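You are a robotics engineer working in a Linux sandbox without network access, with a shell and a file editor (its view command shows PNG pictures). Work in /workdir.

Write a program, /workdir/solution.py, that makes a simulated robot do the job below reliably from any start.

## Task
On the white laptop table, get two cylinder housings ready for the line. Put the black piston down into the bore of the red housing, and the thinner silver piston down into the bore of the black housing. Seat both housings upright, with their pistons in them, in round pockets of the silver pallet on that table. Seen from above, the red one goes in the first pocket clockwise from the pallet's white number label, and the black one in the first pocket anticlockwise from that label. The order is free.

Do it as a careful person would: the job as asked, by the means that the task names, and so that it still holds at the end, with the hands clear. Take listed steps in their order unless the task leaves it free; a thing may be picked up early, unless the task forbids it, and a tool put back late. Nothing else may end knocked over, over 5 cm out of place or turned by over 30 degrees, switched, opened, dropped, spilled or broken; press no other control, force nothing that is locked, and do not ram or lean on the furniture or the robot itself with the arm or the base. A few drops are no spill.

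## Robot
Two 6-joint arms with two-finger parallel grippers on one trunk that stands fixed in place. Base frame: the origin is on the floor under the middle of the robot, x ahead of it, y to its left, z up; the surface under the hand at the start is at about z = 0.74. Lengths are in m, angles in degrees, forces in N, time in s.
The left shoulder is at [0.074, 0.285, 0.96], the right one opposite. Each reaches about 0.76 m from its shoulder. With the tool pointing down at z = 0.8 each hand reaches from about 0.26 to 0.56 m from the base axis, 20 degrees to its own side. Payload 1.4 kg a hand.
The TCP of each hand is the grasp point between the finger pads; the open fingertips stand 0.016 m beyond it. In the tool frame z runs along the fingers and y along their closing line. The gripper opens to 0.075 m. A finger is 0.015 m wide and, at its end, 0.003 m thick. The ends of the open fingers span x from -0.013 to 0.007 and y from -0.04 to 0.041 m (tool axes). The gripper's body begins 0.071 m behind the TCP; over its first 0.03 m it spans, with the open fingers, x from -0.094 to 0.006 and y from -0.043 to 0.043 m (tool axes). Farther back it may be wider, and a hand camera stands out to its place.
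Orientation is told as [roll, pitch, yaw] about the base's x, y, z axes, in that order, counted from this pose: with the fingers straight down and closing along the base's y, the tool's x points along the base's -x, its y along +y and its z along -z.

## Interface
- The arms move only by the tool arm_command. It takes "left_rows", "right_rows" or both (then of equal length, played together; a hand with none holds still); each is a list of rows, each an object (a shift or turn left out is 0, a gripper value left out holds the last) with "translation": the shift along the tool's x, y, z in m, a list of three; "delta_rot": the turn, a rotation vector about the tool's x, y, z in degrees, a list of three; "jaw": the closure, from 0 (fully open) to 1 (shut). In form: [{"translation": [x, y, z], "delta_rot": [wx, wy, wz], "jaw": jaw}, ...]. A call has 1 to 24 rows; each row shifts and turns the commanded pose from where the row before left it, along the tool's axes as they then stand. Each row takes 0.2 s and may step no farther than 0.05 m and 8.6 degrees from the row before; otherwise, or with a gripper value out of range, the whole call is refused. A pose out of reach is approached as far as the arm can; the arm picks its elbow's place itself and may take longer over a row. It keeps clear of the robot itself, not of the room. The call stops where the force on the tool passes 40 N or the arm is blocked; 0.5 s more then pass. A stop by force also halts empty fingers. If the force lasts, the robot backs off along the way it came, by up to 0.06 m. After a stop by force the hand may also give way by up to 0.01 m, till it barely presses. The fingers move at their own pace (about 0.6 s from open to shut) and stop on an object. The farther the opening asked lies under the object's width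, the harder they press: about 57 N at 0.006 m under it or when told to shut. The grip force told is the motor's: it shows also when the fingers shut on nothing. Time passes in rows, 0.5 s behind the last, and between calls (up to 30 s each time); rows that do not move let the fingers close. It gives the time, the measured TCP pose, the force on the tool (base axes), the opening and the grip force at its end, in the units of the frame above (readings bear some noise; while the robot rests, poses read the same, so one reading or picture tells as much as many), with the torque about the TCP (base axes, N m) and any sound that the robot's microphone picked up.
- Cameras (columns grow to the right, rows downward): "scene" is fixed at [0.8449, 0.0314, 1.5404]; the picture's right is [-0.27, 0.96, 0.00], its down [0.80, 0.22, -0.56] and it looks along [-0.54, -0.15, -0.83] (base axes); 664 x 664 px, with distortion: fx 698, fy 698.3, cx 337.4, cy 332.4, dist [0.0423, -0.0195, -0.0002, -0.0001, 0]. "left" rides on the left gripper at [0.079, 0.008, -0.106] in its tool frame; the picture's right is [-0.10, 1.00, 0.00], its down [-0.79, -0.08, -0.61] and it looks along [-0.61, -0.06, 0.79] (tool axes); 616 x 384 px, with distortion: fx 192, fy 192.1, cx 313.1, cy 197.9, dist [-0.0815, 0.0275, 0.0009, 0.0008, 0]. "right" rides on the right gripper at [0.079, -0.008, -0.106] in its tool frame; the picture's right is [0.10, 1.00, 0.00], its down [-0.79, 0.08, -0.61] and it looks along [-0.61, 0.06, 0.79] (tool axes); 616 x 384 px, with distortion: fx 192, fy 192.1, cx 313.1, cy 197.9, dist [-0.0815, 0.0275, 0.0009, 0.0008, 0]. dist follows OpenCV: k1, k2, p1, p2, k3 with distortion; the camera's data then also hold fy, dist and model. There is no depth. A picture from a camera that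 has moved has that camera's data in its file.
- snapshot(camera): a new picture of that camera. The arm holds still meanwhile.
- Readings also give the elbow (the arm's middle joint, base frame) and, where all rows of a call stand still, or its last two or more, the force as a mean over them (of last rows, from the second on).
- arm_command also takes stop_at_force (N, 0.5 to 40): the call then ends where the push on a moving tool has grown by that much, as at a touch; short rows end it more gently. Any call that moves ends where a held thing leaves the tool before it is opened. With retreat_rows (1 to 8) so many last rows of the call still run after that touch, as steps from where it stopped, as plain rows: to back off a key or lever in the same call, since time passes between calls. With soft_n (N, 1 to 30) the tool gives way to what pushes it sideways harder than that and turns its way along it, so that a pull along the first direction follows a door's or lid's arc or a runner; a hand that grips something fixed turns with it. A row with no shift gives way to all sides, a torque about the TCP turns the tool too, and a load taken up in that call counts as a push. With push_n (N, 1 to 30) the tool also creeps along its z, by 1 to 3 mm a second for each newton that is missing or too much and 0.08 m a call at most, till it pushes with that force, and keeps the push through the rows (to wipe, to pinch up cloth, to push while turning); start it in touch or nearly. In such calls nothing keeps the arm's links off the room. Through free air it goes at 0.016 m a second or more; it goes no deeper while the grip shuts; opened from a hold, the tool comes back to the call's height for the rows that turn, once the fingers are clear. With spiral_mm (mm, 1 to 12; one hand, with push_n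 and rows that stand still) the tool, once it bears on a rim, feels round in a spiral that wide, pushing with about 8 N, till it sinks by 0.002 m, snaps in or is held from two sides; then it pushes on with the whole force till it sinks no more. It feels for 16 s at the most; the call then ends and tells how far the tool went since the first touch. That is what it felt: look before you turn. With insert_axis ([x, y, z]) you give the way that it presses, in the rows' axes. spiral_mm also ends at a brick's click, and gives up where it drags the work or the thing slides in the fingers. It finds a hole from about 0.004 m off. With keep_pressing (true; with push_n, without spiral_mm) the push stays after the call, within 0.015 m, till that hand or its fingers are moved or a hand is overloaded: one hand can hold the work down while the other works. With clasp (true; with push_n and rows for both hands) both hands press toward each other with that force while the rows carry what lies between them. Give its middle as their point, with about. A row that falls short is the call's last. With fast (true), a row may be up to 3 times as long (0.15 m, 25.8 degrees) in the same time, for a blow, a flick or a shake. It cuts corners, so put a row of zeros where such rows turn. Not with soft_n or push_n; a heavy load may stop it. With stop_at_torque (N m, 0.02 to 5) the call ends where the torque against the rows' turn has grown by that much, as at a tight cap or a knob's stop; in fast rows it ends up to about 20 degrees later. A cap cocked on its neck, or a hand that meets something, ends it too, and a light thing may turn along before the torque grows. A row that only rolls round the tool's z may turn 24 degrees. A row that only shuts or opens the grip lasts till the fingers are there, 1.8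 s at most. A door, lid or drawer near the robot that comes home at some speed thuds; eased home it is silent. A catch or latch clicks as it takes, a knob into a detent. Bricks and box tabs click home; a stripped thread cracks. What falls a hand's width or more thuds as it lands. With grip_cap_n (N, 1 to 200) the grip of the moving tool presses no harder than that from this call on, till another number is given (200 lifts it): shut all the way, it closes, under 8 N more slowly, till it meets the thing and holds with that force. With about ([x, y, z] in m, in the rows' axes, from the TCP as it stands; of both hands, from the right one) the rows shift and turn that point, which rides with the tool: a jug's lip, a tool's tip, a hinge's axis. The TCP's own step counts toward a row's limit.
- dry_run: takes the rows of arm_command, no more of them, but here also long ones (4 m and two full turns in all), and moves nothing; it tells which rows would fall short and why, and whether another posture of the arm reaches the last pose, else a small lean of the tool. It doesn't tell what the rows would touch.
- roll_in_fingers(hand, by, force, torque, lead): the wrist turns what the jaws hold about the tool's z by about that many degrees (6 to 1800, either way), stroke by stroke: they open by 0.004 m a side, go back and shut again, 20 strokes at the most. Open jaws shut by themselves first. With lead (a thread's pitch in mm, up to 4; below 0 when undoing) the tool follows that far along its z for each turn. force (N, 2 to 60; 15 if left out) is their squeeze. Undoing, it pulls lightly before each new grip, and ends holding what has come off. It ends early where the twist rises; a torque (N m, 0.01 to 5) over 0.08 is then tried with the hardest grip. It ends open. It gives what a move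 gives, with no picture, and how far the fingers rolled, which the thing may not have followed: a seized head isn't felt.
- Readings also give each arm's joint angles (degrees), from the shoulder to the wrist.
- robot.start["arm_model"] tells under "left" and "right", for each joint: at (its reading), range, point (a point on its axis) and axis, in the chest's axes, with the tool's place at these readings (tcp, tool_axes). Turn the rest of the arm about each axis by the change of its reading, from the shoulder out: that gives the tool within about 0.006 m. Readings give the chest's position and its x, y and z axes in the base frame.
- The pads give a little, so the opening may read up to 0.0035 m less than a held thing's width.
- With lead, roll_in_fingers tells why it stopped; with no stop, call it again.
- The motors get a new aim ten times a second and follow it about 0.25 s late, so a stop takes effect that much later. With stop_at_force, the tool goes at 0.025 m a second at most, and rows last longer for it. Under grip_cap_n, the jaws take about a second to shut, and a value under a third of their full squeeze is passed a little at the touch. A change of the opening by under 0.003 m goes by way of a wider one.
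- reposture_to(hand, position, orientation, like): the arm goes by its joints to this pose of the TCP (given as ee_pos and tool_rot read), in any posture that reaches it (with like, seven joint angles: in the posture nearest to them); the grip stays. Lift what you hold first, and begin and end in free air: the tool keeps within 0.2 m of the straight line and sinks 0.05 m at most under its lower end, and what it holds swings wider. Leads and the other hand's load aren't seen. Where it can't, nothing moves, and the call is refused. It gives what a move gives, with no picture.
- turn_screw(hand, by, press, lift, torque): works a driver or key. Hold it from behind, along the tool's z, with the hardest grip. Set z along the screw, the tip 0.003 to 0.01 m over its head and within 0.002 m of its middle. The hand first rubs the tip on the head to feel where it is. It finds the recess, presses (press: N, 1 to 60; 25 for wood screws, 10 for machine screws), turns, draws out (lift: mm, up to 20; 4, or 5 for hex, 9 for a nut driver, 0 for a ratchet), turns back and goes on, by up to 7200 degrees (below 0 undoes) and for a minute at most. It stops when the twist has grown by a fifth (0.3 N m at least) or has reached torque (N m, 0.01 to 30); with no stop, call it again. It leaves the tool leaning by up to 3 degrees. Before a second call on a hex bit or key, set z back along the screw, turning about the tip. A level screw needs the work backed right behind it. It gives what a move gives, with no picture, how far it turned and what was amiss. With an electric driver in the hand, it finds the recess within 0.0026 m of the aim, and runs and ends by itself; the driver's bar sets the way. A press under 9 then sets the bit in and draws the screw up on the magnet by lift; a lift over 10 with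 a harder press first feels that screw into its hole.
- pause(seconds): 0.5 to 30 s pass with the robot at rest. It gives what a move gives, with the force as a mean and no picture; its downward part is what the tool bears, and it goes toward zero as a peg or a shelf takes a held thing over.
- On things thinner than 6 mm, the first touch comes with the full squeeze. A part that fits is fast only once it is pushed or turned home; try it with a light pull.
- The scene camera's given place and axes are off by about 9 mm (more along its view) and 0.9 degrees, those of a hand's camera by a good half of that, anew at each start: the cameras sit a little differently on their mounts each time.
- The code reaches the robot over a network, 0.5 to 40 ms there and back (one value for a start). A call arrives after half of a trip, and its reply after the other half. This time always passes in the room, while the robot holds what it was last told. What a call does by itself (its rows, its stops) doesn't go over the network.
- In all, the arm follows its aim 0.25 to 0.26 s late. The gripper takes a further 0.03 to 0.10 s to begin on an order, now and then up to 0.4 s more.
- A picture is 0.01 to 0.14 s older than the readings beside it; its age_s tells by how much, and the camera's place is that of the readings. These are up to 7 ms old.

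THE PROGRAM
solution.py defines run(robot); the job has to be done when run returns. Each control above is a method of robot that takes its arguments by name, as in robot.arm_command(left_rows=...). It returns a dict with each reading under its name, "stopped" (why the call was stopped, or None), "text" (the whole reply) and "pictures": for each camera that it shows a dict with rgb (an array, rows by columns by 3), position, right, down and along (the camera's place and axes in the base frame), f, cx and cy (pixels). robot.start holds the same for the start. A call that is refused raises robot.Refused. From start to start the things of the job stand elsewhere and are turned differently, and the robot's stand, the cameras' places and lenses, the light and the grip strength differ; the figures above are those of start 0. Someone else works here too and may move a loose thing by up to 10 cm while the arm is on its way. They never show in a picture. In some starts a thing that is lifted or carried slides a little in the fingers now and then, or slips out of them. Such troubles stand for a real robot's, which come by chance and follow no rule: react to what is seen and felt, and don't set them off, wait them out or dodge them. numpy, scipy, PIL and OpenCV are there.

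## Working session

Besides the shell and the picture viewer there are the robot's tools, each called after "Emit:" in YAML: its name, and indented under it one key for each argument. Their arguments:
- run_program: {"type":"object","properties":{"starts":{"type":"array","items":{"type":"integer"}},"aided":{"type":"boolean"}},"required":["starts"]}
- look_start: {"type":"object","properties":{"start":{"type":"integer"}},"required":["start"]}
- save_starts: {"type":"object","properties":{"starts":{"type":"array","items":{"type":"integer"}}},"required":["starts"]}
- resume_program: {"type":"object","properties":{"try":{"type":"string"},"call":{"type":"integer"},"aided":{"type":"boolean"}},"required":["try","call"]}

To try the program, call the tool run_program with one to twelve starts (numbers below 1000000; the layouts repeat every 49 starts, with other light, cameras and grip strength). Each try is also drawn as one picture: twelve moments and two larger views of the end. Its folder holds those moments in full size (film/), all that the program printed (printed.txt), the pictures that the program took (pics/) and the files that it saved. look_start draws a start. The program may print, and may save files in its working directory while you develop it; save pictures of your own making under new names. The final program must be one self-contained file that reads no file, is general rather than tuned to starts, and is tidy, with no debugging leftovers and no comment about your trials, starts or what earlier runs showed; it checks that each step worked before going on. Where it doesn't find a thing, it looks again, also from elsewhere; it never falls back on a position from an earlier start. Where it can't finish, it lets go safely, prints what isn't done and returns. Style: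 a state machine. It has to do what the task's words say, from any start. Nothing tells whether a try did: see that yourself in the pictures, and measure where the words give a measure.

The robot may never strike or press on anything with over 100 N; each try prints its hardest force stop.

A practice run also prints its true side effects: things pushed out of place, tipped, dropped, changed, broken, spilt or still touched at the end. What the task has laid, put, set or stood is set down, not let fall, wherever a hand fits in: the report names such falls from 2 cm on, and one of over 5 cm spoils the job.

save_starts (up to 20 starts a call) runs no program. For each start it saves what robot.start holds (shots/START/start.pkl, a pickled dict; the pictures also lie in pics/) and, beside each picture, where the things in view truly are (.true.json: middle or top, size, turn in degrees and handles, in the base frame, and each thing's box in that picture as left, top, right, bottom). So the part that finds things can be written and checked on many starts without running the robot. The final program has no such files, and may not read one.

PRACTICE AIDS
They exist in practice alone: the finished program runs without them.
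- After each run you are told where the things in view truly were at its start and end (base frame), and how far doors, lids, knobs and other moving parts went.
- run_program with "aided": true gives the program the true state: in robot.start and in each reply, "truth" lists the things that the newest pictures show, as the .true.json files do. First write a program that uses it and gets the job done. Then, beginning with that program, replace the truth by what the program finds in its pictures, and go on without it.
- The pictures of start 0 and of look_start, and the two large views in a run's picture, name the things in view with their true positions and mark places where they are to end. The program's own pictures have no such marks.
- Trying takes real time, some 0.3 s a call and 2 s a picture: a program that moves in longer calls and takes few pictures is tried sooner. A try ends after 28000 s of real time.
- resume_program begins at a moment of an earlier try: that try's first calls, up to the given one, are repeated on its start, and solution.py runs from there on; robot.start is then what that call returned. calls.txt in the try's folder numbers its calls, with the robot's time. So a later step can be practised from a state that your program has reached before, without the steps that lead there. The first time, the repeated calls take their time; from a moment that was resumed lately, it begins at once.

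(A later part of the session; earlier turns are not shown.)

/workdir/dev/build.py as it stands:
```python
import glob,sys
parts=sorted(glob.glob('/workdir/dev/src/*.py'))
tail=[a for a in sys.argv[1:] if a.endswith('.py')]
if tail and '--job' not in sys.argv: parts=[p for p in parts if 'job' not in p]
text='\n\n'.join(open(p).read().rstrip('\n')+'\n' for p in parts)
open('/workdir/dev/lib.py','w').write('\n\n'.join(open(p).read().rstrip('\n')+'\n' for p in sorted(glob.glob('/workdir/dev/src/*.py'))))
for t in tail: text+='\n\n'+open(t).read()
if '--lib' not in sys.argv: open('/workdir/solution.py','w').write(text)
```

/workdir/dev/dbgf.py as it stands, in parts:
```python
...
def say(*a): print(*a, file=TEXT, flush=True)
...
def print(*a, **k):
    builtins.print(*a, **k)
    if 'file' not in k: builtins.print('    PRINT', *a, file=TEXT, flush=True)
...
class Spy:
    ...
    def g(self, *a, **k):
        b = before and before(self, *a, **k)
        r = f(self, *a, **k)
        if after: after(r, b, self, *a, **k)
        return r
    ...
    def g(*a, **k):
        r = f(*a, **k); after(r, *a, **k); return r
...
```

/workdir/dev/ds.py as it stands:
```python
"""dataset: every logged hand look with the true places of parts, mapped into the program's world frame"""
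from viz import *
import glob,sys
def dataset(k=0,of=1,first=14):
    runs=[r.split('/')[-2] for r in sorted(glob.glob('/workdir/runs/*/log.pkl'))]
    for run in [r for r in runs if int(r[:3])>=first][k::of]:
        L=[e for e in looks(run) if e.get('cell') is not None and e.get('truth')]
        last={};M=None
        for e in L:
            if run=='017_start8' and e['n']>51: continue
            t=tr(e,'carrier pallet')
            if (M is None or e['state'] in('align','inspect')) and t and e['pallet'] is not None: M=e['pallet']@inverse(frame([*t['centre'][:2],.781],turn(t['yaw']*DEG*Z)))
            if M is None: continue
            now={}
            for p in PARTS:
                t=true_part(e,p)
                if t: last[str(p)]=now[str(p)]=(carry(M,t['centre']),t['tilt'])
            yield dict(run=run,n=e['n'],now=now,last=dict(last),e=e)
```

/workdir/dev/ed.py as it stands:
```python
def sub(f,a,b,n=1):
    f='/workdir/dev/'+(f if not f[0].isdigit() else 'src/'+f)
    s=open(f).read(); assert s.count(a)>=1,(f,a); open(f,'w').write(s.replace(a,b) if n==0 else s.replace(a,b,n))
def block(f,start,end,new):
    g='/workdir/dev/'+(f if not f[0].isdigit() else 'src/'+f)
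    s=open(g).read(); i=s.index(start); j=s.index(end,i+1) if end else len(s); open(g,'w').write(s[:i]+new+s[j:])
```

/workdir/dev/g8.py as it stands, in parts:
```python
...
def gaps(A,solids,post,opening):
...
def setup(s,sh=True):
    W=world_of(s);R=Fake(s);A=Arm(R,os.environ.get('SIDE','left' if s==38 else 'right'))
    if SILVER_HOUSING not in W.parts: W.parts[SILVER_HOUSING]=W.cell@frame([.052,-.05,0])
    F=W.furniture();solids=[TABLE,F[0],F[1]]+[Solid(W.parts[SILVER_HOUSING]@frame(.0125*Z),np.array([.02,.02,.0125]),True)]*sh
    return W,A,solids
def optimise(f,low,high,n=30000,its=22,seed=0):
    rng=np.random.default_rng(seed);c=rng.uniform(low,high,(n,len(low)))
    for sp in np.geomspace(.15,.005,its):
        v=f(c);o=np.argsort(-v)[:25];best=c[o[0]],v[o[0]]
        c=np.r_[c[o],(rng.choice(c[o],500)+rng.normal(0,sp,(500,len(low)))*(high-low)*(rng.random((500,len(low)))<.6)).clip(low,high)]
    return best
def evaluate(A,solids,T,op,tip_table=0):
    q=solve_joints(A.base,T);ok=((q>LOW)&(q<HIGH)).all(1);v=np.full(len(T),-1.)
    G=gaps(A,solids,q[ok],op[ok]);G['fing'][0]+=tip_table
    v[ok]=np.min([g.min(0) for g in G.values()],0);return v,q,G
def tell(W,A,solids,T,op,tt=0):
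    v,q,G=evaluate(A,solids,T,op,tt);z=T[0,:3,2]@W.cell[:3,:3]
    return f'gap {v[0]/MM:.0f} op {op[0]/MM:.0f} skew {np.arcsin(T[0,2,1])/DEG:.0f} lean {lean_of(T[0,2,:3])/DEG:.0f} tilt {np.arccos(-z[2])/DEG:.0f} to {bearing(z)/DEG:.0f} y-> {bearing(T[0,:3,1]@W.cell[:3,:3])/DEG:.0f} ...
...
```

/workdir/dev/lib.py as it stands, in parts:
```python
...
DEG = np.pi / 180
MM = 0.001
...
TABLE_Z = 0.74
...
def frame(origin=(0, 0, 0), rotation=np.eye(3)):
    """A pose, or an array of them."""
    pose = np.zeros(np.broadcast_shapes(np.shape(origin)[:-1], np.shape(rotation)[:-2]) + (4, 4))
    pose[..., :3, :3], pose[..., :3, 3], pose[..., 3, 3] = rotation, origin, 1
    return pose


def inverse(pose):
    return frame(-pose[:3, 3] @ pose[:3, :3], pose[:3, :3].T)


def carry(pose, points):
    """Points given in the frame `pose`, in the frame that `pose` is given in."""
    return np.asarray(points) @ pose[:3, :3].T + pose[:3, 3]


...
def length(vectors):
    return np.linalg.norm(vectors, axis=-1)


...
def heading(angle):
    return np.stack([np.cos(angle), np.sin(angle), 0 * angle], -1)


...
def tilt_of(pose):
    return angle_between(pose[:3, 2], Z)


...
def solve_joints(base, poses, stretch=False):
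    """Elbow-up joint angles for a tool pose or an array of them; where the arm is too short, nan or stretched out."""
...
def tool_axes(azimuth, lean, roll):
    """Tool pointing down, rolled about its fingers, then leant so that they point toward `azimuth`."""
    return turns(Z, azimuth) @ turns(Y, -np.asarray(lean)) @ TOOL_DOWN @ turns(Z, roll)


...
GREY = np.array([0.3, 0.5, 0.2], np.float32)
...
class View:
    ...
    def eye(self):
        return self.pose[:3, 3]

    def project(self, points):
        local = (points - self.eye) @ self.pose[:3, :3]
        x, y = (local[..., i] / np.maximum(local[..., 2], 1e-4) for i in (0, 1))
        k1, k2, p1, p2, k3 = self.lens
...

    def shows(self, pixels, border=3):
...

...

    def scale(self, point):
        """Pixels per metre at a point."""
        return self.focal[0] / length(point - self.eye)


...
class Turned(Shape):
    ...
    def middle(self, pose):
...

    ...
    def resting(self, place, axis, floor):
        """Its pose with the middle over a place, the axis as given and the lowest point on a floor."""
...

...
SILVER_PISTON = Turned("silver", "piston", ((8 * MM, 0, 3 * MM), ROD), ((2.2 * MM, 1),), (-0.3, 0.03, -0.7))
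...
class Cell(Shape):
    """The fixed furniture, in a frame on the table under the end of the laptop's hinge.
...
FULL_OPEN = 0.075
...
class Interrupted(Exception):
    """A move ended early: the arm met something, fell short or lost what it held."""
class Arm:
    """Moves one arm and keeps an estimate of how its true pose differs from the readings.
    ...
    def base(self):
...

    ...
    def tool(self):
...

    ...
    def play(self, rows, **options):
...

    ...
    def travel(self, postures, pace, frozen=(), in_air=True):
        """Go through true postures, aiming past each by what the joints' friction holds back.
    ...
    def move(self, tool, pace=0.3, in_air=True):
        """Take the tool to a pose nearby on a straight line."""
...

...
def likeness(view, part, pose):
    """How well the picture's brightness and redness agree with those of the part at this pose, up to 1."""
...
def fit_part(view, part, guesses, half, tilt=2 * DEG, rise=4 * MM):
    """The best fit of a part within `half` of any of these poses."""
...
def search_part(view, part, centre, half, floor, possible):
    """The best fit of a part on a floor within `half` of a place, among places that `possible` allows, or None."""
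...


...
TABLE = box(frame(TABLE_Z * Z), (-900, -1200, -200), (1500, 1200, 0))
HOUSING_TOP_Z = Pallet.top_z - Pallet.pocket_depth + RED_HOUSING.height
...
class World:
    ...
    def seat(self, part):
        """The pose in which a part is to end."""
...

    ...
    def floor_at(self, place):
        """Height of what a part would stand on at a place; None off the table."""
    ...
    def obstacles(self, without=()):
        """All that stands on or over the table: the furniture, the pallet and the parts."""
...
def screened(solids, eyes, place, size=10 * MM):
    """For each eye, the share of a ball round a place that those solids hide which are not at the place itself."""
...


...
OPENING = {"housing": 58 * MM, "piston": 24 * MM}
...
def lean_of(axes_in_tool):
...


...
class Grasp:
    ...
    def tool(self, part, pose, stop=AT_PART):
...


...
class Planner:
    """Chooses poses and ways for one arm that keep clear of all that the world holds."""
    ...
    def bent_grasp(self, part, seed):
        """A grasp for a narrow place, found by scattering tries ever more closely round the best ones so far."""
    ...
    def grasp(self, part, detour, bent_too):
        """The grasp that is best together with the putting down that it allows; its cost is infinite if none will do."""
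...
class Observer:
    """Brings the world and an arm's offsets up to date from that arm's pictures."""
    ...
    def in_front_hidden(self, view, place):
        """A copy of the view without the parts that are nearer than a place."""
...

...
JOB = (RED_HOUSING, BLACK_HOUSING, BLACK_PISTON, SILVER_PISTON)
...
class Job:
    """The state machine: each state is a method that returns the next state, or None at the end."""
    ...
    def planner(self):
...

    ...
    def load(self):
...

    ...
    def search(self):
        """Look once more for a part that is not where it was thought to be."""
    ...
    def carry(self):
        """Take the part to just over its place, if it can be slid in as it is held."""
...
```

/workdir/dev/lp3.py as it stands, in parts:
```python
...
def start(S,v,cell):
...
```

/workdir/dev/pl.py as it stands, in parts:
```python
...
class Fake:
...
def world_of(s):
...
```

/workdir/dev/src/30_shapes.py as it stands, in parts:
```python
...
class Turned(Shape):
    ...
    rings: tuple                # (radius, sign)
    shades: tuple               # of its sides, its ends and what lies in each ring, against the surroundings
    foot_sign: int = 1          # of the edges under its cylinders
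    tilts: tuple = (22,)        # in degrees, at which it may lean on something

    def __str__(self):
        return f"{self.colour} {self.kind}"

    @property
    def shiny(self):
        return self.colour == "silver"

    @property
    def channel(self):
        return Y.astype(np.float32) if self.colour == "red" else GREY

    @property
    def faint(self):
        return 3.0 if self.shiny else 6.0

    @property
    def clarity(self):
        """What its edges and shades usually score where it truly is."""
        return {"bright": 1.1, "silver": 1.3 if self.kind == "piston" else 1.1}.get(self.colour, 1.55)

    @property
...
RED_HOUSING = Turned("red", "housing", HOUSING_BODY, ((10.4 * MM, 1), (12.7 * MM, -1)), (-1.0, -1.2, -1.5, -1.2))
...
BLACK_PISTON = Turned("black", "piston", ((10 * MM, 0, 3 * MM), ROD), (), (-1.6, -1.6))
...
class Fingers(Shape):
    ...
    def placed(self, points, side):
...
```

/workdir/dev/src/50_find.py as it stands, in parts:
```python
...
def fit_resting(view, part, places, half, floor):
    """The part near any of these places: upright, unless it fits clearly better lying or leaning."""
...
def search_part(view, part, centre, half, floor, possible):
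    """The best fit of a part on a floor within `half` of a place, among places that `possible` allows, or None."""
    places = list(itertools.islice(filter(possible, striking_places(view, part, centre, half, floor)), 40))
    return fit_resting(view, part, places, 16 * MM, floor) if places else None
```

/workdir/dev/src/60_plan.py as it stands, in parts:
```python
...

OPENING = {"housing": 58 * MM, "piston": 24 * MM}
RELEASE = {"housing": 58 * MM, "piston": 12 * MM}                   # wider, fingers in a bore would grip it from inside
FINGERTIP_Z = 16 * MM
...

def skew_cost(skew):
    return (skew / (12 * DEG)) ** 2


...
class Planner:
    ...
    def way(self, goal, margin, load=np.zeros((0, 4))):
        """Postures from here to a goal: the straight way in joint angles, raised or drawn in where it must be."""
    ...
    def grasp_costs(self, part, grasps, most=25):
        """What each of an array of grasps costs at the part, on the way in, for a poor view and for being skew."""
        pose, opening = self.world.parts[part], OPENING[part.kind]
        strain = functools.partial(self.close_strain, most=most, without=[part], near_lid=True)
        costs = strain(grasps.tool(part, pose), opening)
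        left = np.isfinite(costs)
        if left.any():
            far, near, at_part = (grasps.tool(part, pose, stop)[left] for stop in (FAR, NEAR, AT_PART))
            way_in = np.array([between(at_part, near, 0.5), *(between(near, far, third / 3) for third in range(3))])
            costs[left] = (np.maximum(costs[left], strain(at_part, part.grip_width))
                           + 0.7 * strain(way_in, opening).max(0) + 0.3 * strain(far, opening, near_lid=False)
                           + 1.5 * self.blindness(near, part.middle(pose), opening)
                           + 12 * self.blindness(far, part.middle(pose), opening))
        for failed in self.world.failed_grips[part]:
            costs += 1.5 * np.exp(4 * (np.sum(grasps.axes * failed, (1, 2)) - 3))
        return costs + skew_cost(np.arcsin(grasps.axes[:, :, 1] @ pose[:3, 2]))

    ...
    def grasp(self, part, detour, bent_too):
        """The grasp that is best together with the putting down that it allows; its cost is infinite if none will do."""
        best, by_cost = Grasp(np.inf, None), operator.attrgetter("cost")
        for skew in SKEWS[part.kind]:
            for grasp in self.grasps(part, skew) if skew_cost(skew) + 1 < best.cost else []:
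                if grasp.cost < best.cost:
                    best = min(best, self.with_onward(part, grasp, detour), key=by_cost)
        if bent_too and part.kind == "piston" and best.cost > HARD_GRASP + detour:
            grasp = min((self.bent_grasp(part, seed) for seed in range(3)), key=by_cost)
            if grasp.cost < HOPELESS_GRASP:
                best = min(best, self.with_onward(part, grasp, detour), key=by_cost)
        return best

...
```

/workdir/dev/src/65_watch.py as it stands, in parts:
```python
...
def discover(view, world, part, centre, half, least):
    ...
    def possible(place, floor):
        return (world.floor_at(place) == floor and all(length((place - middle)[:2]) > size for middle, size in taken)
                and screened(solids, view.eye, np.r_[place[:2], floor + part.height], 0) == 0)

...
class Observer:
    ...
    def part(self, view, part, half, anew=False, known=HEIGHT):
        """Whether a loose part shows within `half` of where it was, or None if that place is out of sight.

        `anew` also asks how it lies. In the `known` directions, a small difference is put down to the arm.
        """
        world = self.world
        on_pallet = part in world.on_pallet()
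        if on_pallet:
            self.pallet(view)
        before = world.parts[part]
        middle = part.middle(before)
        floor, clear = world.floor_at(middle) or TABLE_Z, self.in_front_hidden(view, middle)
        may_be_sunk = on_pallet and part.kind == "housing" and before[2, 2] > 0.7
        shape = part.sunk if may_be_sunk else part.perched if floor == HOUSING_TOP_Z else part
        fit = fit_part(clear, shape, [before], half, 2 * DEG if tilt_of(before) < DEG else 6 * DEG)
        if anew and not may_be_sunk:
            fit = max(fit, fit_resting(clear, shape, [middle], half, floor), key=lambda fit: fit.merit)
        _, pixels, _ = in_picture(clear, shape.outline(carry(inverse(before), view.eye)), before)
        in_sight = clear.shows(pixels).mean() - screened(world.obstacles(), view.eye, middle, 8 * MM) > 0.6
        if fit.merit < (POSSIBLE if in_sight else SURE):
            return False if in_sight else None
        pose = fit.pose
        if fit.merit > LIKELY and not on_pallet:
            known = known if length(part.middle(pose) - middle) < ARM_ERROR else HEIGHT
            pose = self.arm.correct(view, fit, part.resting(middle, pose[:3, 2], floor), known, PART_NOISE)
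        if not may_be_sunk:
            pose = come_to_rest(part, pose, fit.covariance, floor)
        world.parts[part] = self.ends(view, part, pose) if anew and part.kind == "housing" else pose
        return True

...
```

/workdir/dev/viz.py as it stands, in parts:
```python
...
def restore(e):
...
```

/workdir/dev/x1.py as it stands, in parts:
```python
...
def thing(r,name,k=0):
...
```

View /tmp/a.png

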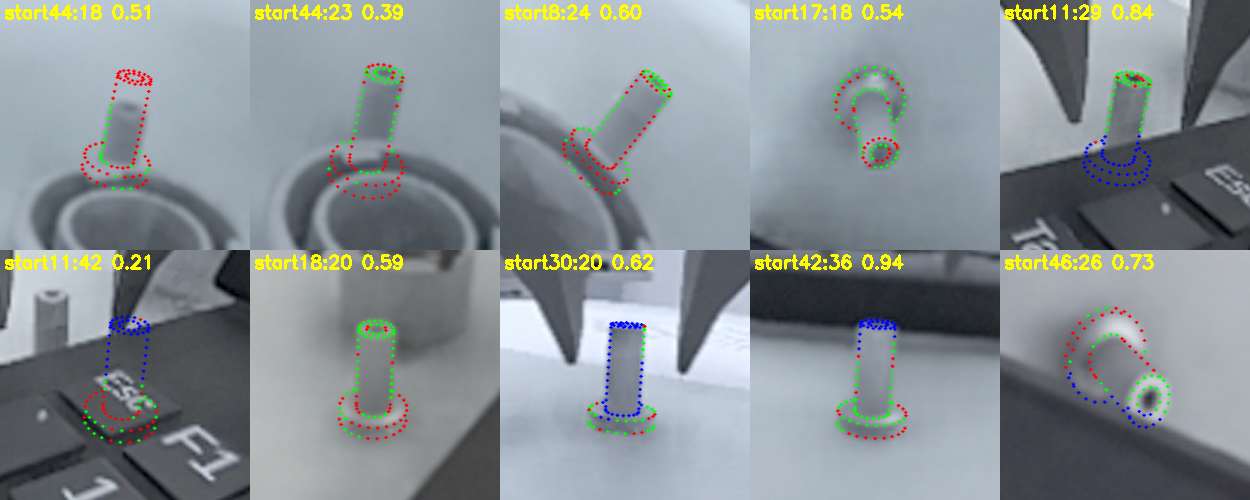

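```bash
cd /workdir/dev; cat > /tmp/e.py <<'E'
from ed import *
sub('20_edges.py','''    def scale(self, point):''','''    def without_dark(self, width):
        """A copy of the view in which dark things of more than this many pixels across are hidden too."""
        view, grey = copy.copy(self), self.smoothed(tuple(GREY))
        dark = np.uint8(grey < 0.48 * np.percentile(grey[::8, ::8], 75))
        dark = cv2.morphologyEx(dark, cv2.MORPH_OPEN, np.ones((int(width) | 1,) * 2, np.uint8))
        view.hidden = self.hidden | cv2.dilate(dark, np.ones((5, 5), np.uint8))
        return view

    def scale(self, point):''')
E
PYTHONPATH=.:$PYTHONPATH python /tmp/e.py; python build.py --lib; cat > sq4.py <<'E'
from ds import *
import lib
P=SILVER_PISTON
k=int(sys.argv[1]);T=[];F=[];rng=np.random.default_rng(k)
def feat(v,f): return [f.merit,f.support,likeness(v,P,f.pose),f.seen,tilt_of(f.pose)/DEG,v.scale(f.pose[:3,3])*MM,f.evidence]
for d in dataset(k,2):
    e=d['e']
    if 'silver piston' not in d['last']: continue
    held=e['part']=='silver piston' and e['hold'] is not None
    c,tilt=d['last']['silver piston'];A,W,v=restore(e);pose=P.resting(c,Z,TABLE_Z)
    if e['state']=='calibrate' or (e['kind']=='scene' and e['state']=='survey'): continue
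    if 'silver piston' in d['now'] and not held and c[2]<.76 and tilt<5 and v.shows(v.project(c),10) and (e['kind']=='scene' or length(c-v.eye)<.3):
        scr=screened(W.obstacles([P]),v.eye,c,8*MM)
        if scr<.7:
            cl=Observer(A,W).in_front_hidden(v,c) if e['kind']!='scene' else v
            if P in W.parts: W.parts.pop(P);cl=Observer(A,W).in_front_hidden(v,c)
            m=cl.without_dark(10*MM*v.scale(c));f0=fit_part(cl,P,[pose],22*MM);f1=fit_part(m,P,[pose],22*MM)
            T.append((d['run'],d['n'],e['state'],e['part'],scr,feat(cl,f0),feat(m,f1)))
    if e['state']=='search' and (e['part']=='silver piston' or rng.random()<.3) and rng.random()<.6:
        cen,half=(carry(W.cell,Cell.work_middle),.45) if e['kind']=='scene' else (v.eye+(v.pose[:3,2]*(TABLE_Z-v.eye[2])/v.pose[2,2]),.16)
        others=[(o.middle(p),o.radius+4*MM) for o,p in W.parts.items() if o!=P]+[(c,.035)];solids=W.obstacles([P])
        ok=lambda pl:W.floor_at(pl)==TABLE_Z and all(length((pl-m)[:2])>s for m,s in others) and screened(solids,v.eye,np.r_[pl[:2],TABLE_Z+.024],0)==0
        m=v.without_dark(10*MM*v.scale(cen));r=[]
        for w in (v,m):
            f=search_part(w,P,cen,half,TABLE_Z,ok);r.append(feat(w,f)+list(carry(inverse(W.cell),f.pose[:3,3])[:2]/MM) if f and ok(P.middle(f.pose)) else [0]*9)
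        F.append((d['run'],d['n'],e['kind'],*r))
pickle.dump((T,F),open(f'/tmp/sq{k}.pkl','wb'))
E
cat > sq2.py <<'E'
import pickle,numpy as np
np.set_printoptions(precision=2,suppress=True,linewidth=200)
T,F=[],[]
for k in (0,1): t,f=pickle.load(open(f'/tmp/sq{k}.pkl','rb'));T+=t;F+=f
M=np.array([[x[5][0],x[6][0]] for x in T if x[3]=='silver piston']);print(len(M),np.percentile(M,[1,3,5,10,25,50],0).T)
for x in sorted(T):
    if x[3]=='silver piston' and (x[6][0]<.66 or x[6][0]<x[5][0]-.1): print(x[0],x[1],x[2][:4],round(x[4],1),round(x[5][0],2),np.array(x[6]))
M=np.array([[x[3][0],x[4][0]] for x in F]);print(len(M),np.percentile(M,[50,75,90,95,100],0).T)
for x in sorted(F,key=lambda x:-x[4][0])[:24]: print(x[0],x[1],x[2],round(x[3][0],2),np.array(x[4]))
E
time (python sq4.py 0 & python sq4.py 1; wait); python sq2.py
```

```text
257 [[0.37 0.48 0.53 0.59 0.84 0.96]
 [0.49 0.53 0.59 0.75 0.89 0.97]]
018_start17 18 sear 0.0 0.54 [ 0.54  0.52  0.18  1.    3.24  0.79 27.92]
018_start17 19 sear 0.0 0.53 [ 0.53  0.53  0.17  1.    3.12  0.79 28.1 ]
018_start17 20 sear 0.0 0.54 [ 0.54  0.53  0.17  1.    3.22  0.79 28.21]
020_start17 21 sear 0.0 0.53 [ 0.53  0.52  0.17  1.    3.24  0.79 27.31]
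020_start17 22 sear 0.5 0.43 [0.1  0.52 0.49 0.08 0.33 0.68 2.24]
020_start46 27 sear 0.0 0.52 [ 0.64  0.52  0.57  0.46  2.44  0.97 12.33]
021_start11 42 appr 0.5 0.52 [ 0.65  0.55  0.59  0.45  1.53  1.25 14.34]
021_start19 35 appr 0.0 0.64 [ 0.64  0.34  0.5   1.    1.29  1.34 12.66]
021_start47 29 exam 0.0 1.06 [ 0.92  0.46  0.85  0.55  1.44  0.78 13.69]
021_start47 30 sear 0.0 1.09 [ 0.91  0.49  0.89  0.52  0.08  0.78 14.1 ]
023_start17 18 sear 0.0 0.54 [ 0.54  0.53  0.17  1.    3.05  0.79 28.49]
023_start17 19 sear 0.0 0.53 [ 0.53  0.53  0.16  1.    3.12  0.79 28.38]
023_start17 20 sear 0.0 0.53 [ 0.53  0.52  0.17  1.    3.24  0.79 27.37]
023_start17 35 sear 0.0 0.49 [ 0.49  0.52  0.11  1.    2.28  0.77 28.27]
023_start17 56 sear 0.0 0.49 [ 0.49  0.53  0.1   1.    2.22  0.77 28.77]
023_start46 33 appr 0.0 0.37 [0.5  0.43 0.46 0.44 1.73 0.94 8.54]
023_start46 34 sear 0.0 0.38 [ 0.54  0.5   0.46  0.44  1.97  0.94 11.21]
023_start46 38 sear 0.0 0.6 [ 0.6   0.51  0.27  1.    3.43  0.86 26.69]
023_start46 39 exam 0.0 0.17 [0.14 0.49 0.4  0.12 0.24 0.69 3.22]
117 [[0.   0.57 0.7  0.74 1.07]
 [0.   0.57 0.69 0.73 1.07]]
022_start28 44 left 1.07 [   1.07    0.46    0.94    1.      1.38    0.38   24.84  144.77 -224.46]
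017_start15 87 left 0.85 [   0.85    0.38    0.73    1.      2.45    0.41   17.22  133.83 -190.85]
022_start28 54 left 0.78 [   0.78    0.35    0.86    1.     98.84    0.38   12.58  143.23 -225.4 ]
022_start28 37 left 0.78 [  0.76   0.32   0.87   1.    89.58   0.4   12.    86.58 -36.82]
022_start28 52 left 0.76 [  0.76   0.37   0.82   1.    93.82   0.38  16.33  59.06 -27.88]
018_start17 119 right 0.75 [   0.75    0.44    0.73    1.     37.14    0.49   23.68  131.97 -185.11]
023_start46 53 right 0.72 [   0.72    0.32    0.62    1.      2.2     0.53   11.72  127.68 -227.11]
023_start46 41 right 0.72 [   0.72    0.31    0.63    1.      1.61    0.52   10.52  127.62 -224.54]
021_start47 48 right 0.72 [   0.71    0.35    0.58    1.      4.09    0.53   13.49  133.66 -231.98]
018_start47 50 scene 0.63 [  0.71   0.37   0.7    0.51   2.07   0.69   8.06 355.44 262.62]
023_start46 40 right 0.74 [   0.7     0.37    0.74    1.     29.37    0.49   16.69  132.46 -169.3 ]
020_start46 27 right 0.7 [   0.7     0.33    0.77    1.     32.25    0.7    12.14  132.57 -193.24]
023_start46 35 right 0.69 [   0.69    0.31    0.59    1.      1.96    0.53   10.54  130.04 -226.19]
018_start47 49 right 0.54 [  0.69   0.43   0.66   0.67 104.58   0.87   8.2   33.2  -20.28]
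017_start107 42 right 0.66 [  0.66   0.24   0.61   1.     1.59   0.44   4.18 389.97 -11.66]
017_start107 29 right 0.6 [  0.63   0.26   0.75   0.68 104.25   0.63   3.88 274.7  426.54]
022_start34 57 scene 0.56 [  0.63   0.4    0.6    0.77 100.62   0.72  11.4  374.89 314.38]
018_start17 155 right 0.56 [  0.62   0.38   0.62   0.91  90.77   0.39  13.86 403.7   -4.14]
023_start42 42 right 0.62 [  0.62   0.33   0.47   1.     0.85   0.47  12.1  375.7  159.71]
021_start47 79 scene 0.62 [  0.61   0.34   0.65   1.   101.92   0.81   9.32  62.4  -80.89]
021_start11 39 right 0.61 [   0.61    0.46    0.33    1.      0.29    0.55   24.03  131.02 -208.94]
018_start47 51 right 0.61 [  0.61   0.33   0.65   1.   104.82   0.76  12.38  59.48 -21.74]
022_start27 31 right 0.59 [  0.6    0.36   0.41   1.     0.92   0.56  14.6  360.66 163.6 ]
018_start47 43 right 0.59 [  0.59   0.35   0.43   1.     1.89   0.5   13.65 326.18 182.78]
real	3m27.725s
user	6m30.008s
sys	0m4.119s
```

```bash
cd /workdir/dev; cat > /tmp/e.py <<'E'
from ed import *
sub('20_edges.py','grey < 0.48 *','grey < 0.4 *')
sub('30_shapes.py','''    @property
    def perched(self):
        """A piston as it shows on top of its housing: it may lean far, and a shiny one is bright against the black."""
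        shape = replace(self, tilts=(15, 35, 55, 75))
        return replace(shape, colour="bright", rings=(), shades=(1.0, 1.0)) if self.shiny else shape
''','''    @property
    def perched(self):
        """A piston as it shows on top of its housing: it may lean far, and a shiny one is bright against the black."""
        shape = replace(self, tilts=(15, 35, 55, 75))
        return replace(shape, colour="bright", rings=(), shades=(1.0, 1.0)) if self.shiny else shape

    def undisturbed(self, view, place):
        """The view in which to seek it near a place: the faint silver piston is outshone by any dark thing."""
        return view.without_dark(10 * MM * view.scale(place)) if self == SILVER_PISTON else view
''')
sub('50_find.py','''    return fit_resting(view, part, places, 16 * MM, floor) if places else None''','''    return fit_resting(part.undisturbed(view, centre), part, places, 16 * MM, floor) if places else None''')
sub('65_watch.py','''        floor, clear = world.floor_at(middle) or TABLE_Z, self.in_front_hidden(view, middle)
        may_be_sunk = on_pallet and part.kind == "housing" and before[2, 2] > 0.7
        shape = part.sunk if may_be_sunk else part.perched if floor == HOUSING_TOP_Z else part
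''','''        floor = world.floor_at(middle) or TABLE_Z
        may_be_sunk = on_pallet and part.kind == "housing" and before[2, 2] > 0.7
        shape = part.sunk if may_be_sunk else part.perched if floor == HOUSING_TOP_Z else part
        clear = shape.undisturbed(self.in_front_hidden(view, middle), middle)
''')
sub('65_watch.py','''        return (world.floor_at(place) == floor and all(length((place - middle)[:2]) > size for middle, size in taken)
''','''        return (world.floor_at(place) == floor and view.scale(place) * part.radius > 4.8
                and all(length((place - middle)[:2]) > size for middle, size in taken)
''')
E
PYTHONPATH=.:$PYTHONPATH python /tmp/e.py; python build.py --lib; cat > r5.py <<'E'
from pl import *
from g8 import gaps,names
s=7;W=world_of(s);R=Fake(s);A=Arm(R,'right');part={'r':RED_HOUSING,'b':BLACK_PISTON}[sys.argv[1]]
W.parts={}
if part.kind=='piston': W.parts[RED_HOUSING]=W.seat(RED_HOUSING);W.placed.add(RED_HOUSING)
for r in (.66,.68,.69,.70,.71,.72,.73,.74):
    pose=W.parts[part]=frame([*(A.base[:2]+r*heading(15*DEG)[:2]),TABLE_Z]);P=Planner(A,W);g=P.grasp(part,6,True)
    if not np.isfinite(g.cost): print(r,'none');continue
    T=g.tool(part,pose);q=solve_joints(A.base,T);G=gaps(A,[TABLE],q[None],np.array([OPENING[part.kind]]))
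    print(r,f'c{g.cost:.1f} lean {lean_of(T[2,:3])/DEG:.0f} skew {np.arcsin(T[2,1])/DEG:.0f}',(q/DEG).round(),{k:int(x.min()/MM) for k,x in G.items()},flush=True)
E
(python r5.py r > /tmp/o5.txt & python r5.py b > /tmp/o38.txt; wait); cat /tmp/o5.txt /tmp/o38.txt
```

```text
0.66 c2.6 lean 50 skew 0 [15. 69. 59.  2. -0. -0.] {'fing': 6, 'body': 48, 'cam': 10, 'fore': 161, 'wrist': 126}
0.68 c4.2 lean 50 skew 0 [15. 76. 45.  9. -0. -0.] {'fing': 6, 'body': 48, 'cam': 10, 'fore': 161, 'wrist': 126}
0.69 c6.7 lean 50 skew -8 [ 16.  78.  40.  11.   0. -10.] {'fing': 4, 'body': 49, 'cam': 13, 'fore': 161, 'wrist': 126}
0.7 none
0.71 none
0.72 none
0.73 none
0.74 none
0.66 c0.3 lean 50 skew 0 [15. 68. 59.  3. -0. -0.] {'fing': 12, 'body': 54, 'cam': 16, 'fore': 167, 'wrist': 132}
0.68 c1.9 lean 50 skew 0 [15. 75. 46.  9. -0. -0.] {'fing': 12, 'body': 54, 'cam': 16, 'fore': 167, 'wrist': 132}
0.69 c3.9 lean 50 skew -16 [ 15.  76.  44.   8.  -6. -25.] {'fing': 9, 'body': 52, 'cam': 18, 'fore': 160, 'wrist': 126}
0.7 c5.8 lean 55 skew -16 [ 16.  76.  49.  -1.  -2. -21.] {'fing': 10, 'body': 42, 'cam': 6, 'fore': 147, 'wrist': 118}
0.71 c7.6 lean 55 skew -25 [ 16.  79.  46.  -3.  -3. -31.] {'fing': 7, 'body': 39, 'cam': 6, 'fore': 135, 'wrist': 109}
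0.72 c10.2 lean 55 skew -25 [ 15.  83.  37.   2. -10. -36.] {'fing': 7, 'body': 39, 'cam': 6, 'fore': 136, 'wrist': 109}
0.73 c13.3 lean 56 skew -33 [ 15.  84.  37.  -3.  -8. -42.] {'fing': 6, 'body': 33, 'cam': 6, 'fore': 122, 'wrist': 99}
0.74 c17.4 lean 57 skew -36 [ 15.  86.  35.  -4.  -9. -46.] {'fing': 7, 'body': 30, 'cam': 6, 'fore': 115, 'wrist': 94}
```

```bash
cd /workdir/dev; cat > r6.py <<'E'
from pl import *
import lib
from g8 import gaps,names
s=7;W=world_of(s);R=Fake(s);A=Arm(R,'right');part=RED_HOUSING
W.parts={};k=float(sys.argv[1]);lib.skew_cost=lambda s:(s/(k*DEG))**2;lib.OPENING['housing']=float(sys.argv[2])*MM
for r in (.69,.70,.71,.72,.73):
    pose=W.parts[part]=frame([*(A.base[:2]+r*heading(15*DEG)[:2]),TABLE_Z]);P=Planner(A,W);g=P.bent_grasp(part,0)
    if not np.isfinite(g.cost): print(r,'none');continue
    T=g.tool(part,pose);q=solve_joints(A.base,T);G=gaps(A,[TABLE],q[None],np.array([OPENING[part.kind]]))
    print(r,f'c{g.cost:.1f} lean {lean_of(T[2,:3])/DEG:.0f} skew {np.arcsin(T[2,1])/DEG:.0f}',(q/DEG).round(),{k:int(x.min()/MM) for k,x in G.items()},carry(inverse(T)@pose,part.grip_point)/MM,flush=True)
E
(python r6.py 12 58 > /tmp/o5.txt & python r6.py 7 52 > /tmp/o38.txt; wait); cat /tmp/o5.txt /tmp/o38.txt; grep -n "discover red\|grasp cost\|part " ../runs/020_start7/log.txt | head -30
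```

```text
0.69 c3.7 lean 52 skew -8 [ 15.  77.  44.   6.  -2. -12.] {'fing': 2, 'body': 43, 'cam': 6, 'fore': 154, 'wrist': 121} [ 0.61  0.   10.  ]
0.7 c6.2 lean 53 skew -11 [ 15.  79.  40.   7.  -3. -16.] {'fing': 2, 'body': 42, 'cam': 6, 'fore': 151, 'wrist': 119} [ 0.59  0.   11.88]
0.71 c9.3 lean 54 skew -15 [ 15.  82.  36.   7.  -5. -22.] {'fing': 2, 'body': 41, 'cam': 6, 'fore': 147, 'wrist': 117} [ 2.57  0.   13.  ]
0.72 c16.8 lean 55 skew -18 [ 15.  86.  29.   9.  -6. -25.] {'fing': 1, 'body': 38, 'cam': 3, 'fore': 142, 'wrist': 113} [ 3.  0. 13.]
0.73 c105.2 lean 57 skew -22 [ 15.  88.  28.   5.  -7. -30.] {'fing': 0, 'body': 32, 'cam': -1, 'fore': 130, 'wrist': 105} [ 3. -0. 13.]
0.69 c4.0 lean 52 skew -2 [15. 78. 42.  8. -0. -3.] {'fing': 6, 'body': 44, 'cam': 6, 'fore': 156, 'wrist': 122} [ 0.68 -0.   10.  ]
0.7 c7.2 lean 53 skew -4 [15. 81. 37. 10. -1. -5.] {'fing': 6, 'body': 43, 'cam': 6, 'fore': 155, 'wrist': 122} [ 0.52  0.   12.84]
0.71 c12.0 lean 53 skew -11 [ 15.  84.  31.  11.  -3. -17.] {'fing': 4, 'body': 42, 'cam': 6, 'fore': 151, 'wrist': 119} [ 1.87 -0.   13.  ]
0.72 c20.0 lean 55 skew -19 [ 15.  86.  29.   9.  -6. -27.] {'fing': 2, 'body': 39, 'cam': 5, 'fore': 142, 'wrist': 113} [ 3. -0. 13.]
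0.73 c35.9 lean 57 skew -23 [ 15.  88.  28.   5.  -7. -32.] {'fing': 0, 'body': 33, 'cam': 0, 'fore': 130, 'wrist': 105} [ 3. -0. 13.]
5:    discover red housing True [ 684.8 -189.3  740. ] 0
28:    grasp cost 2.3 lean 45 skew 0 far [ 0.  0. 60.] at [ 548.  -261.2  740. ] tilt 0
34:    part True moved [ 2.1 -4.6  0. ] tilt 0
40:    part True moved [-0.4 -0.2  0. ] tilt 0
44:    part True moved [ 0.2 -0.6  0. ] tilt 0
78:    grasp cost 2.5 lean 45 skew 0 far [-33.2  -6.1  49.6] at [ 684.8 -189.3  740. ] tilt 0
83:    part True moved [11.7 31.2 19.9] tilt 86
92:    part True moved [ 28.9  24.5 -19.9] tilt 0
97:    grasp cost 2.2 lean 30 skew 0 far [ 0.  0. 60.] at [ 491.3 -285.7  740. ] tilt 0
103:    part True moved [-0.1 -1.3  0. ] tilt 0
108:    part True moved [1.8 1.1 0. ] tilt 0
112:    part True moved [0.5 0.6 0. ] tilt 0
149:    discover red housing False False False
154:    discover red housing True [ 718.8 -136.9  740. ] 0
162:    part True moved [6.  1.9 0. ] tilt 0
169:    discover red housing True [ 721.2 -131.5  740. ] 0
177:    part True moved [ 3.6 -0.6  0. ] tilt 0
183:    discover red housing False False False
186:    discover red housing False False False
190:    discover red housing True [ 720.9 -134.8  740. ] 0
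198:    part True moved [5.7 1.4 0. ] tilt 0
204:    discover red housing False False False
207:    discover red housing False False False
211:    discover red housing True [ 718.  -140.6  740. ] 0
219:    part True moved [8.6 8.2 0. ] tilt 0
225:    discover red housing False False False
228:    discover red housing False False False
232:    discover red housing True [ 720.8 -133.4  740. ] 0
240:    part True moved [5.8 1.2 0. ] tilt 0
247:    discover red housing True [ 721.2 -131.5  740. ] 0
```

```bash
cd /workdir/dev; cat > g10.py <<'E'
from g8 import *
s=int(sys.argv[1])
for sh in (True,False):
  W,A,solids=setup(s,sh)
  for c in ([-31,-41],) if s==5 else ([-37,-59],):
    pose=W.cell@frame(np.r_[c,0]*MM)
    for lim in (20,35,50):
      res=[]
      for seed in (0,1):
        def T_of(c):
            ax=tool_axes(*c[:,:3].T);p=np.c_[c[:,4],np.sign(c[:,5])*(np.abs(c[:,5])/2-.008),np.full(len(c),.013)]
            return frame(pose[:3,3]+c[:,3:4]*Z-(ax@p[...,None])[...,0],ax)
        op=lambda c:np.abs(c[:,5]).clip(.016)
        def f(c):
            c[:,5]=np.sign(c[:,5])*op(c)
            return evaluate(A,solids,T_of(c),op(c),.002)[0]-(np.abs(T_of(c)[:,2,1])>np.sin(lim*DEG))
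        res.append(optimise(f,np.r_[np.radians([-200,0,-200]),.006,-.005,-.075],np.r_[np.radians([200,85,200]),.021,.004,.075],seed=seed))
      b,v=max(res,key=lambda r:r[1]);print(s,sh,lim,(b[3:]/MM).round(),tell(W,A,solids,T_of(b[None]),op(b[None]),.002),flush=True)
E
(python g10.py 5 > /tmp/o5.txt &  python g10.py 38 > /tmp/o38.txt; wait); cat /tmp/o5.txt /tmp/o38.txt
```

```text
5 True 20 [ 21.  -2. -75.] gap 10 op 75 skew 20 lean -38 tilt 42 to -168 y-> 126 q [ -3  69  60  77  34 -81] fing:lid cam:lid
5 True 35 [21. -3. 75.] gap 11 op 75 skew -25 lean 56 tilt 60 to -157 y-> -51 q [-5 72 51 86 55 95] fing:table body:lid
5 True 50 [21. -2. 75.] gap 11 op 75 skew -25 lean 57 tilt 60 to -157 y-> -51 q [-5 72 50 87 55 95] fing:table body:lid
5 False 20 [ 20.  -4. -75.] gap 14 op 75 skew 16 lean -37 tilt 40 to -176 y-> 114 q [ -4  76  44  87  30 -69] fing:table body:lid cam:lid
5 False 35 [ 21.  -5. -75.] gap 12 op 75 skew 13 lean -39 tilt 41 to -174 y-> 112 q [ -3  77  44  87  31 -65] fing:base
5 False 50 [ 21.   1. -75.] gap 13 op 75 skew 17 lean -36 tilt 39 to -174 y-> 118 q [ -3  74  49  84  30 -72] fing:base cam:lid
38 True 20 [ 20.  -2. -71.] gap -8 op 71 skew 20 lean 62 tilt 64 to -133 y-> -53 q [-5 85 34 -2 -4 20] fing:lid
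38 True 35 [21.  4. 75.] gap -1 op 75 skew -34 lean 63 tilt 68 to -157 y-> -52 q [  1  90  26  -2  22 -28] fing:lid cam:table
38 True 50 [16.  1. 16.] gap -3 op 16 skew 50 lean 45 tilt 63 to -173 y-> -121 q [ 1 90 28  6 35 80] fing:lid body:sh
38 False 20 [ 20.  -2. -71.] gap -8 op 71 skew 20 lean 62 tilt 64 to -133 y-> -53 q [-5 85 34 -2 -4 20] fing:lid
38 False 35 [21.  4. 75.] gap -1 op 75 skew -34 lean 63 tilt 68 to -157 y-> -52 q [  1  90  26  -2  22 -28] fing:lid cam:table
38 False 50 [ 20.  -4. -16.] gap -4 op 16 skew 50 lean 48 tilt 65 to -165 y-> -110 q [-1 85 41 -6 28 72] fing:lid
```

```bash
cd /workdir/dev; grep -l "slipped" ../runs/*/printed.txt; cat > hs.py <<'E'
# in-finger changes seen at lift and align
import re,glob
for f in sorted(glob.glob('/workdir/runs/02*/log.txt')):
    st='';o=[]
    for l in open(f):
        m=re.match(r' *([\d.]+) c\d+ (\w+) (\w+ \w+)',l)
        if m: st=m[2];part=m[3]
        m=re.search(r'hold .*change \[(.*?)\] (\S+)',l)
        if m:
            d=[float(x) for x in m[1].split()];n=sum(x*x for x in d)**.5
            if n>(5 if st=='lift' else 3) or abs(float(m[2]))>6: o.append(f'{st[:2]} {part[0]}{part.split()[1][0]} {n:.0f}mm {float(m[2]):.0f}d')
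    if o: print(f.split('/')[3],'; '.join(o))
E
python hs.py
```

```text
020_start11 al bh 14mm 7d; al bh 6mm -15d; li rh 6mm 4d; al rh 5mm -4d
020_start14 li sp 6mm -10d
021_start15 li rh 4mm 12d
021_start21 li bh 7mm -4d
021_start23 li bh 16mm -3d
021_start47 al rh 4mm -2d
021_start9 al rh 4mm 0d; li bh 6mm 1d
022_start28 al rh 3mm 1d
022_start32 al sp 1mm 6d
023_start39 al rh 4mm -1d
023_start42 li bp 6mm -0d
```

```bash
cd /workdir/dev; cat > /tmp/e.py <<'E'
from ed import *
sub('60_plan.py','OPENING = {"housing": 58 * MM, "piston": 24 * MM}','OPENING = {"housing": 56 * MM, "piston": 24 * MM}')
sub('60_plan.py','RELEASE = {"housing": 58 * MM,','RELEASE = {"housing": 56 * MM,')
sub('60_plan.py','''def skew_cost(skew):
    return (skew / (12 * DEG)) ** 2
''','''def skew_cost(part, skew):
    return (skew / (12 * DEG if part.kind == "piston" else 9 * DEG)) ** 2
''')
sub('60_plan.py','costs + skew_cost(np.arcsin','costs + skew_cost(part, np.arcsin')
sub('60_plan.py','if skew_cost(skew) + 1','if skew_cost(part, skew) + 1')
sub('60_plan.py','if bent_too and part.kind == "piston" and best.cost','if bent_too and best.cost')
E
PYTHONPATH=.:$PYTHONPATH python /tmp/e.py; cat > force2.py <<'E'
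# ---- forced faults (development only): let parts slip out
FORCED = set()
def pick(J):
    r = np.random.default_rng(int(abs(J.robot.start['right_ee_pos'][0]) * 1e4))
    return {JOB[r.integers(2)]: r.integers(3), JOB[2 + r.integers(2)]: r.integers(3)}
def drop(J):
    FORCED.add(J.part); A = J.arm
    say('    FORCED drop', J.part, (A.tool @ J.hold)[:3, 3] / MM)
    A.play([{'jaw': float(1 - (J.part.grip_width + 5 * MM) / FULL_OPEN)}]); A.play([{}] * 2); A.play([{'jaw': 1.0}])
    raise Interrupted('forced')
_lift, _align, _go = Job.lift, Job.align, Job.go
def lift(J):
    if J.part not in FORCED and pick(J).get(J.part) == 0:
        J.arm.move(J.way_out.pop(0), .4); drop(J)
    return _lift(J)
def align(J):
    if J.part not in FORCED and pick(J).get(J.part) == 2: drop(J)
    return _align(J)
def go(J, goal):
    if J.hold is not None and J.part not in FORCED and pick(J).get(J.part) == 1:
        p = J.planner.way(goal, J.margin, J.load); J.arm.travel(p[:max(1, len(p) // 2)], .6); drop(J)
    return _go(J, goal)
Job.lift, Job.align, Job.go = lift, align, go
E
cat dbg.py force2.py > dbgf.py; python build.py dbgf.py --job; python lint.py | head -2
```

```text
undefined set()
unused ['__str__']
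```

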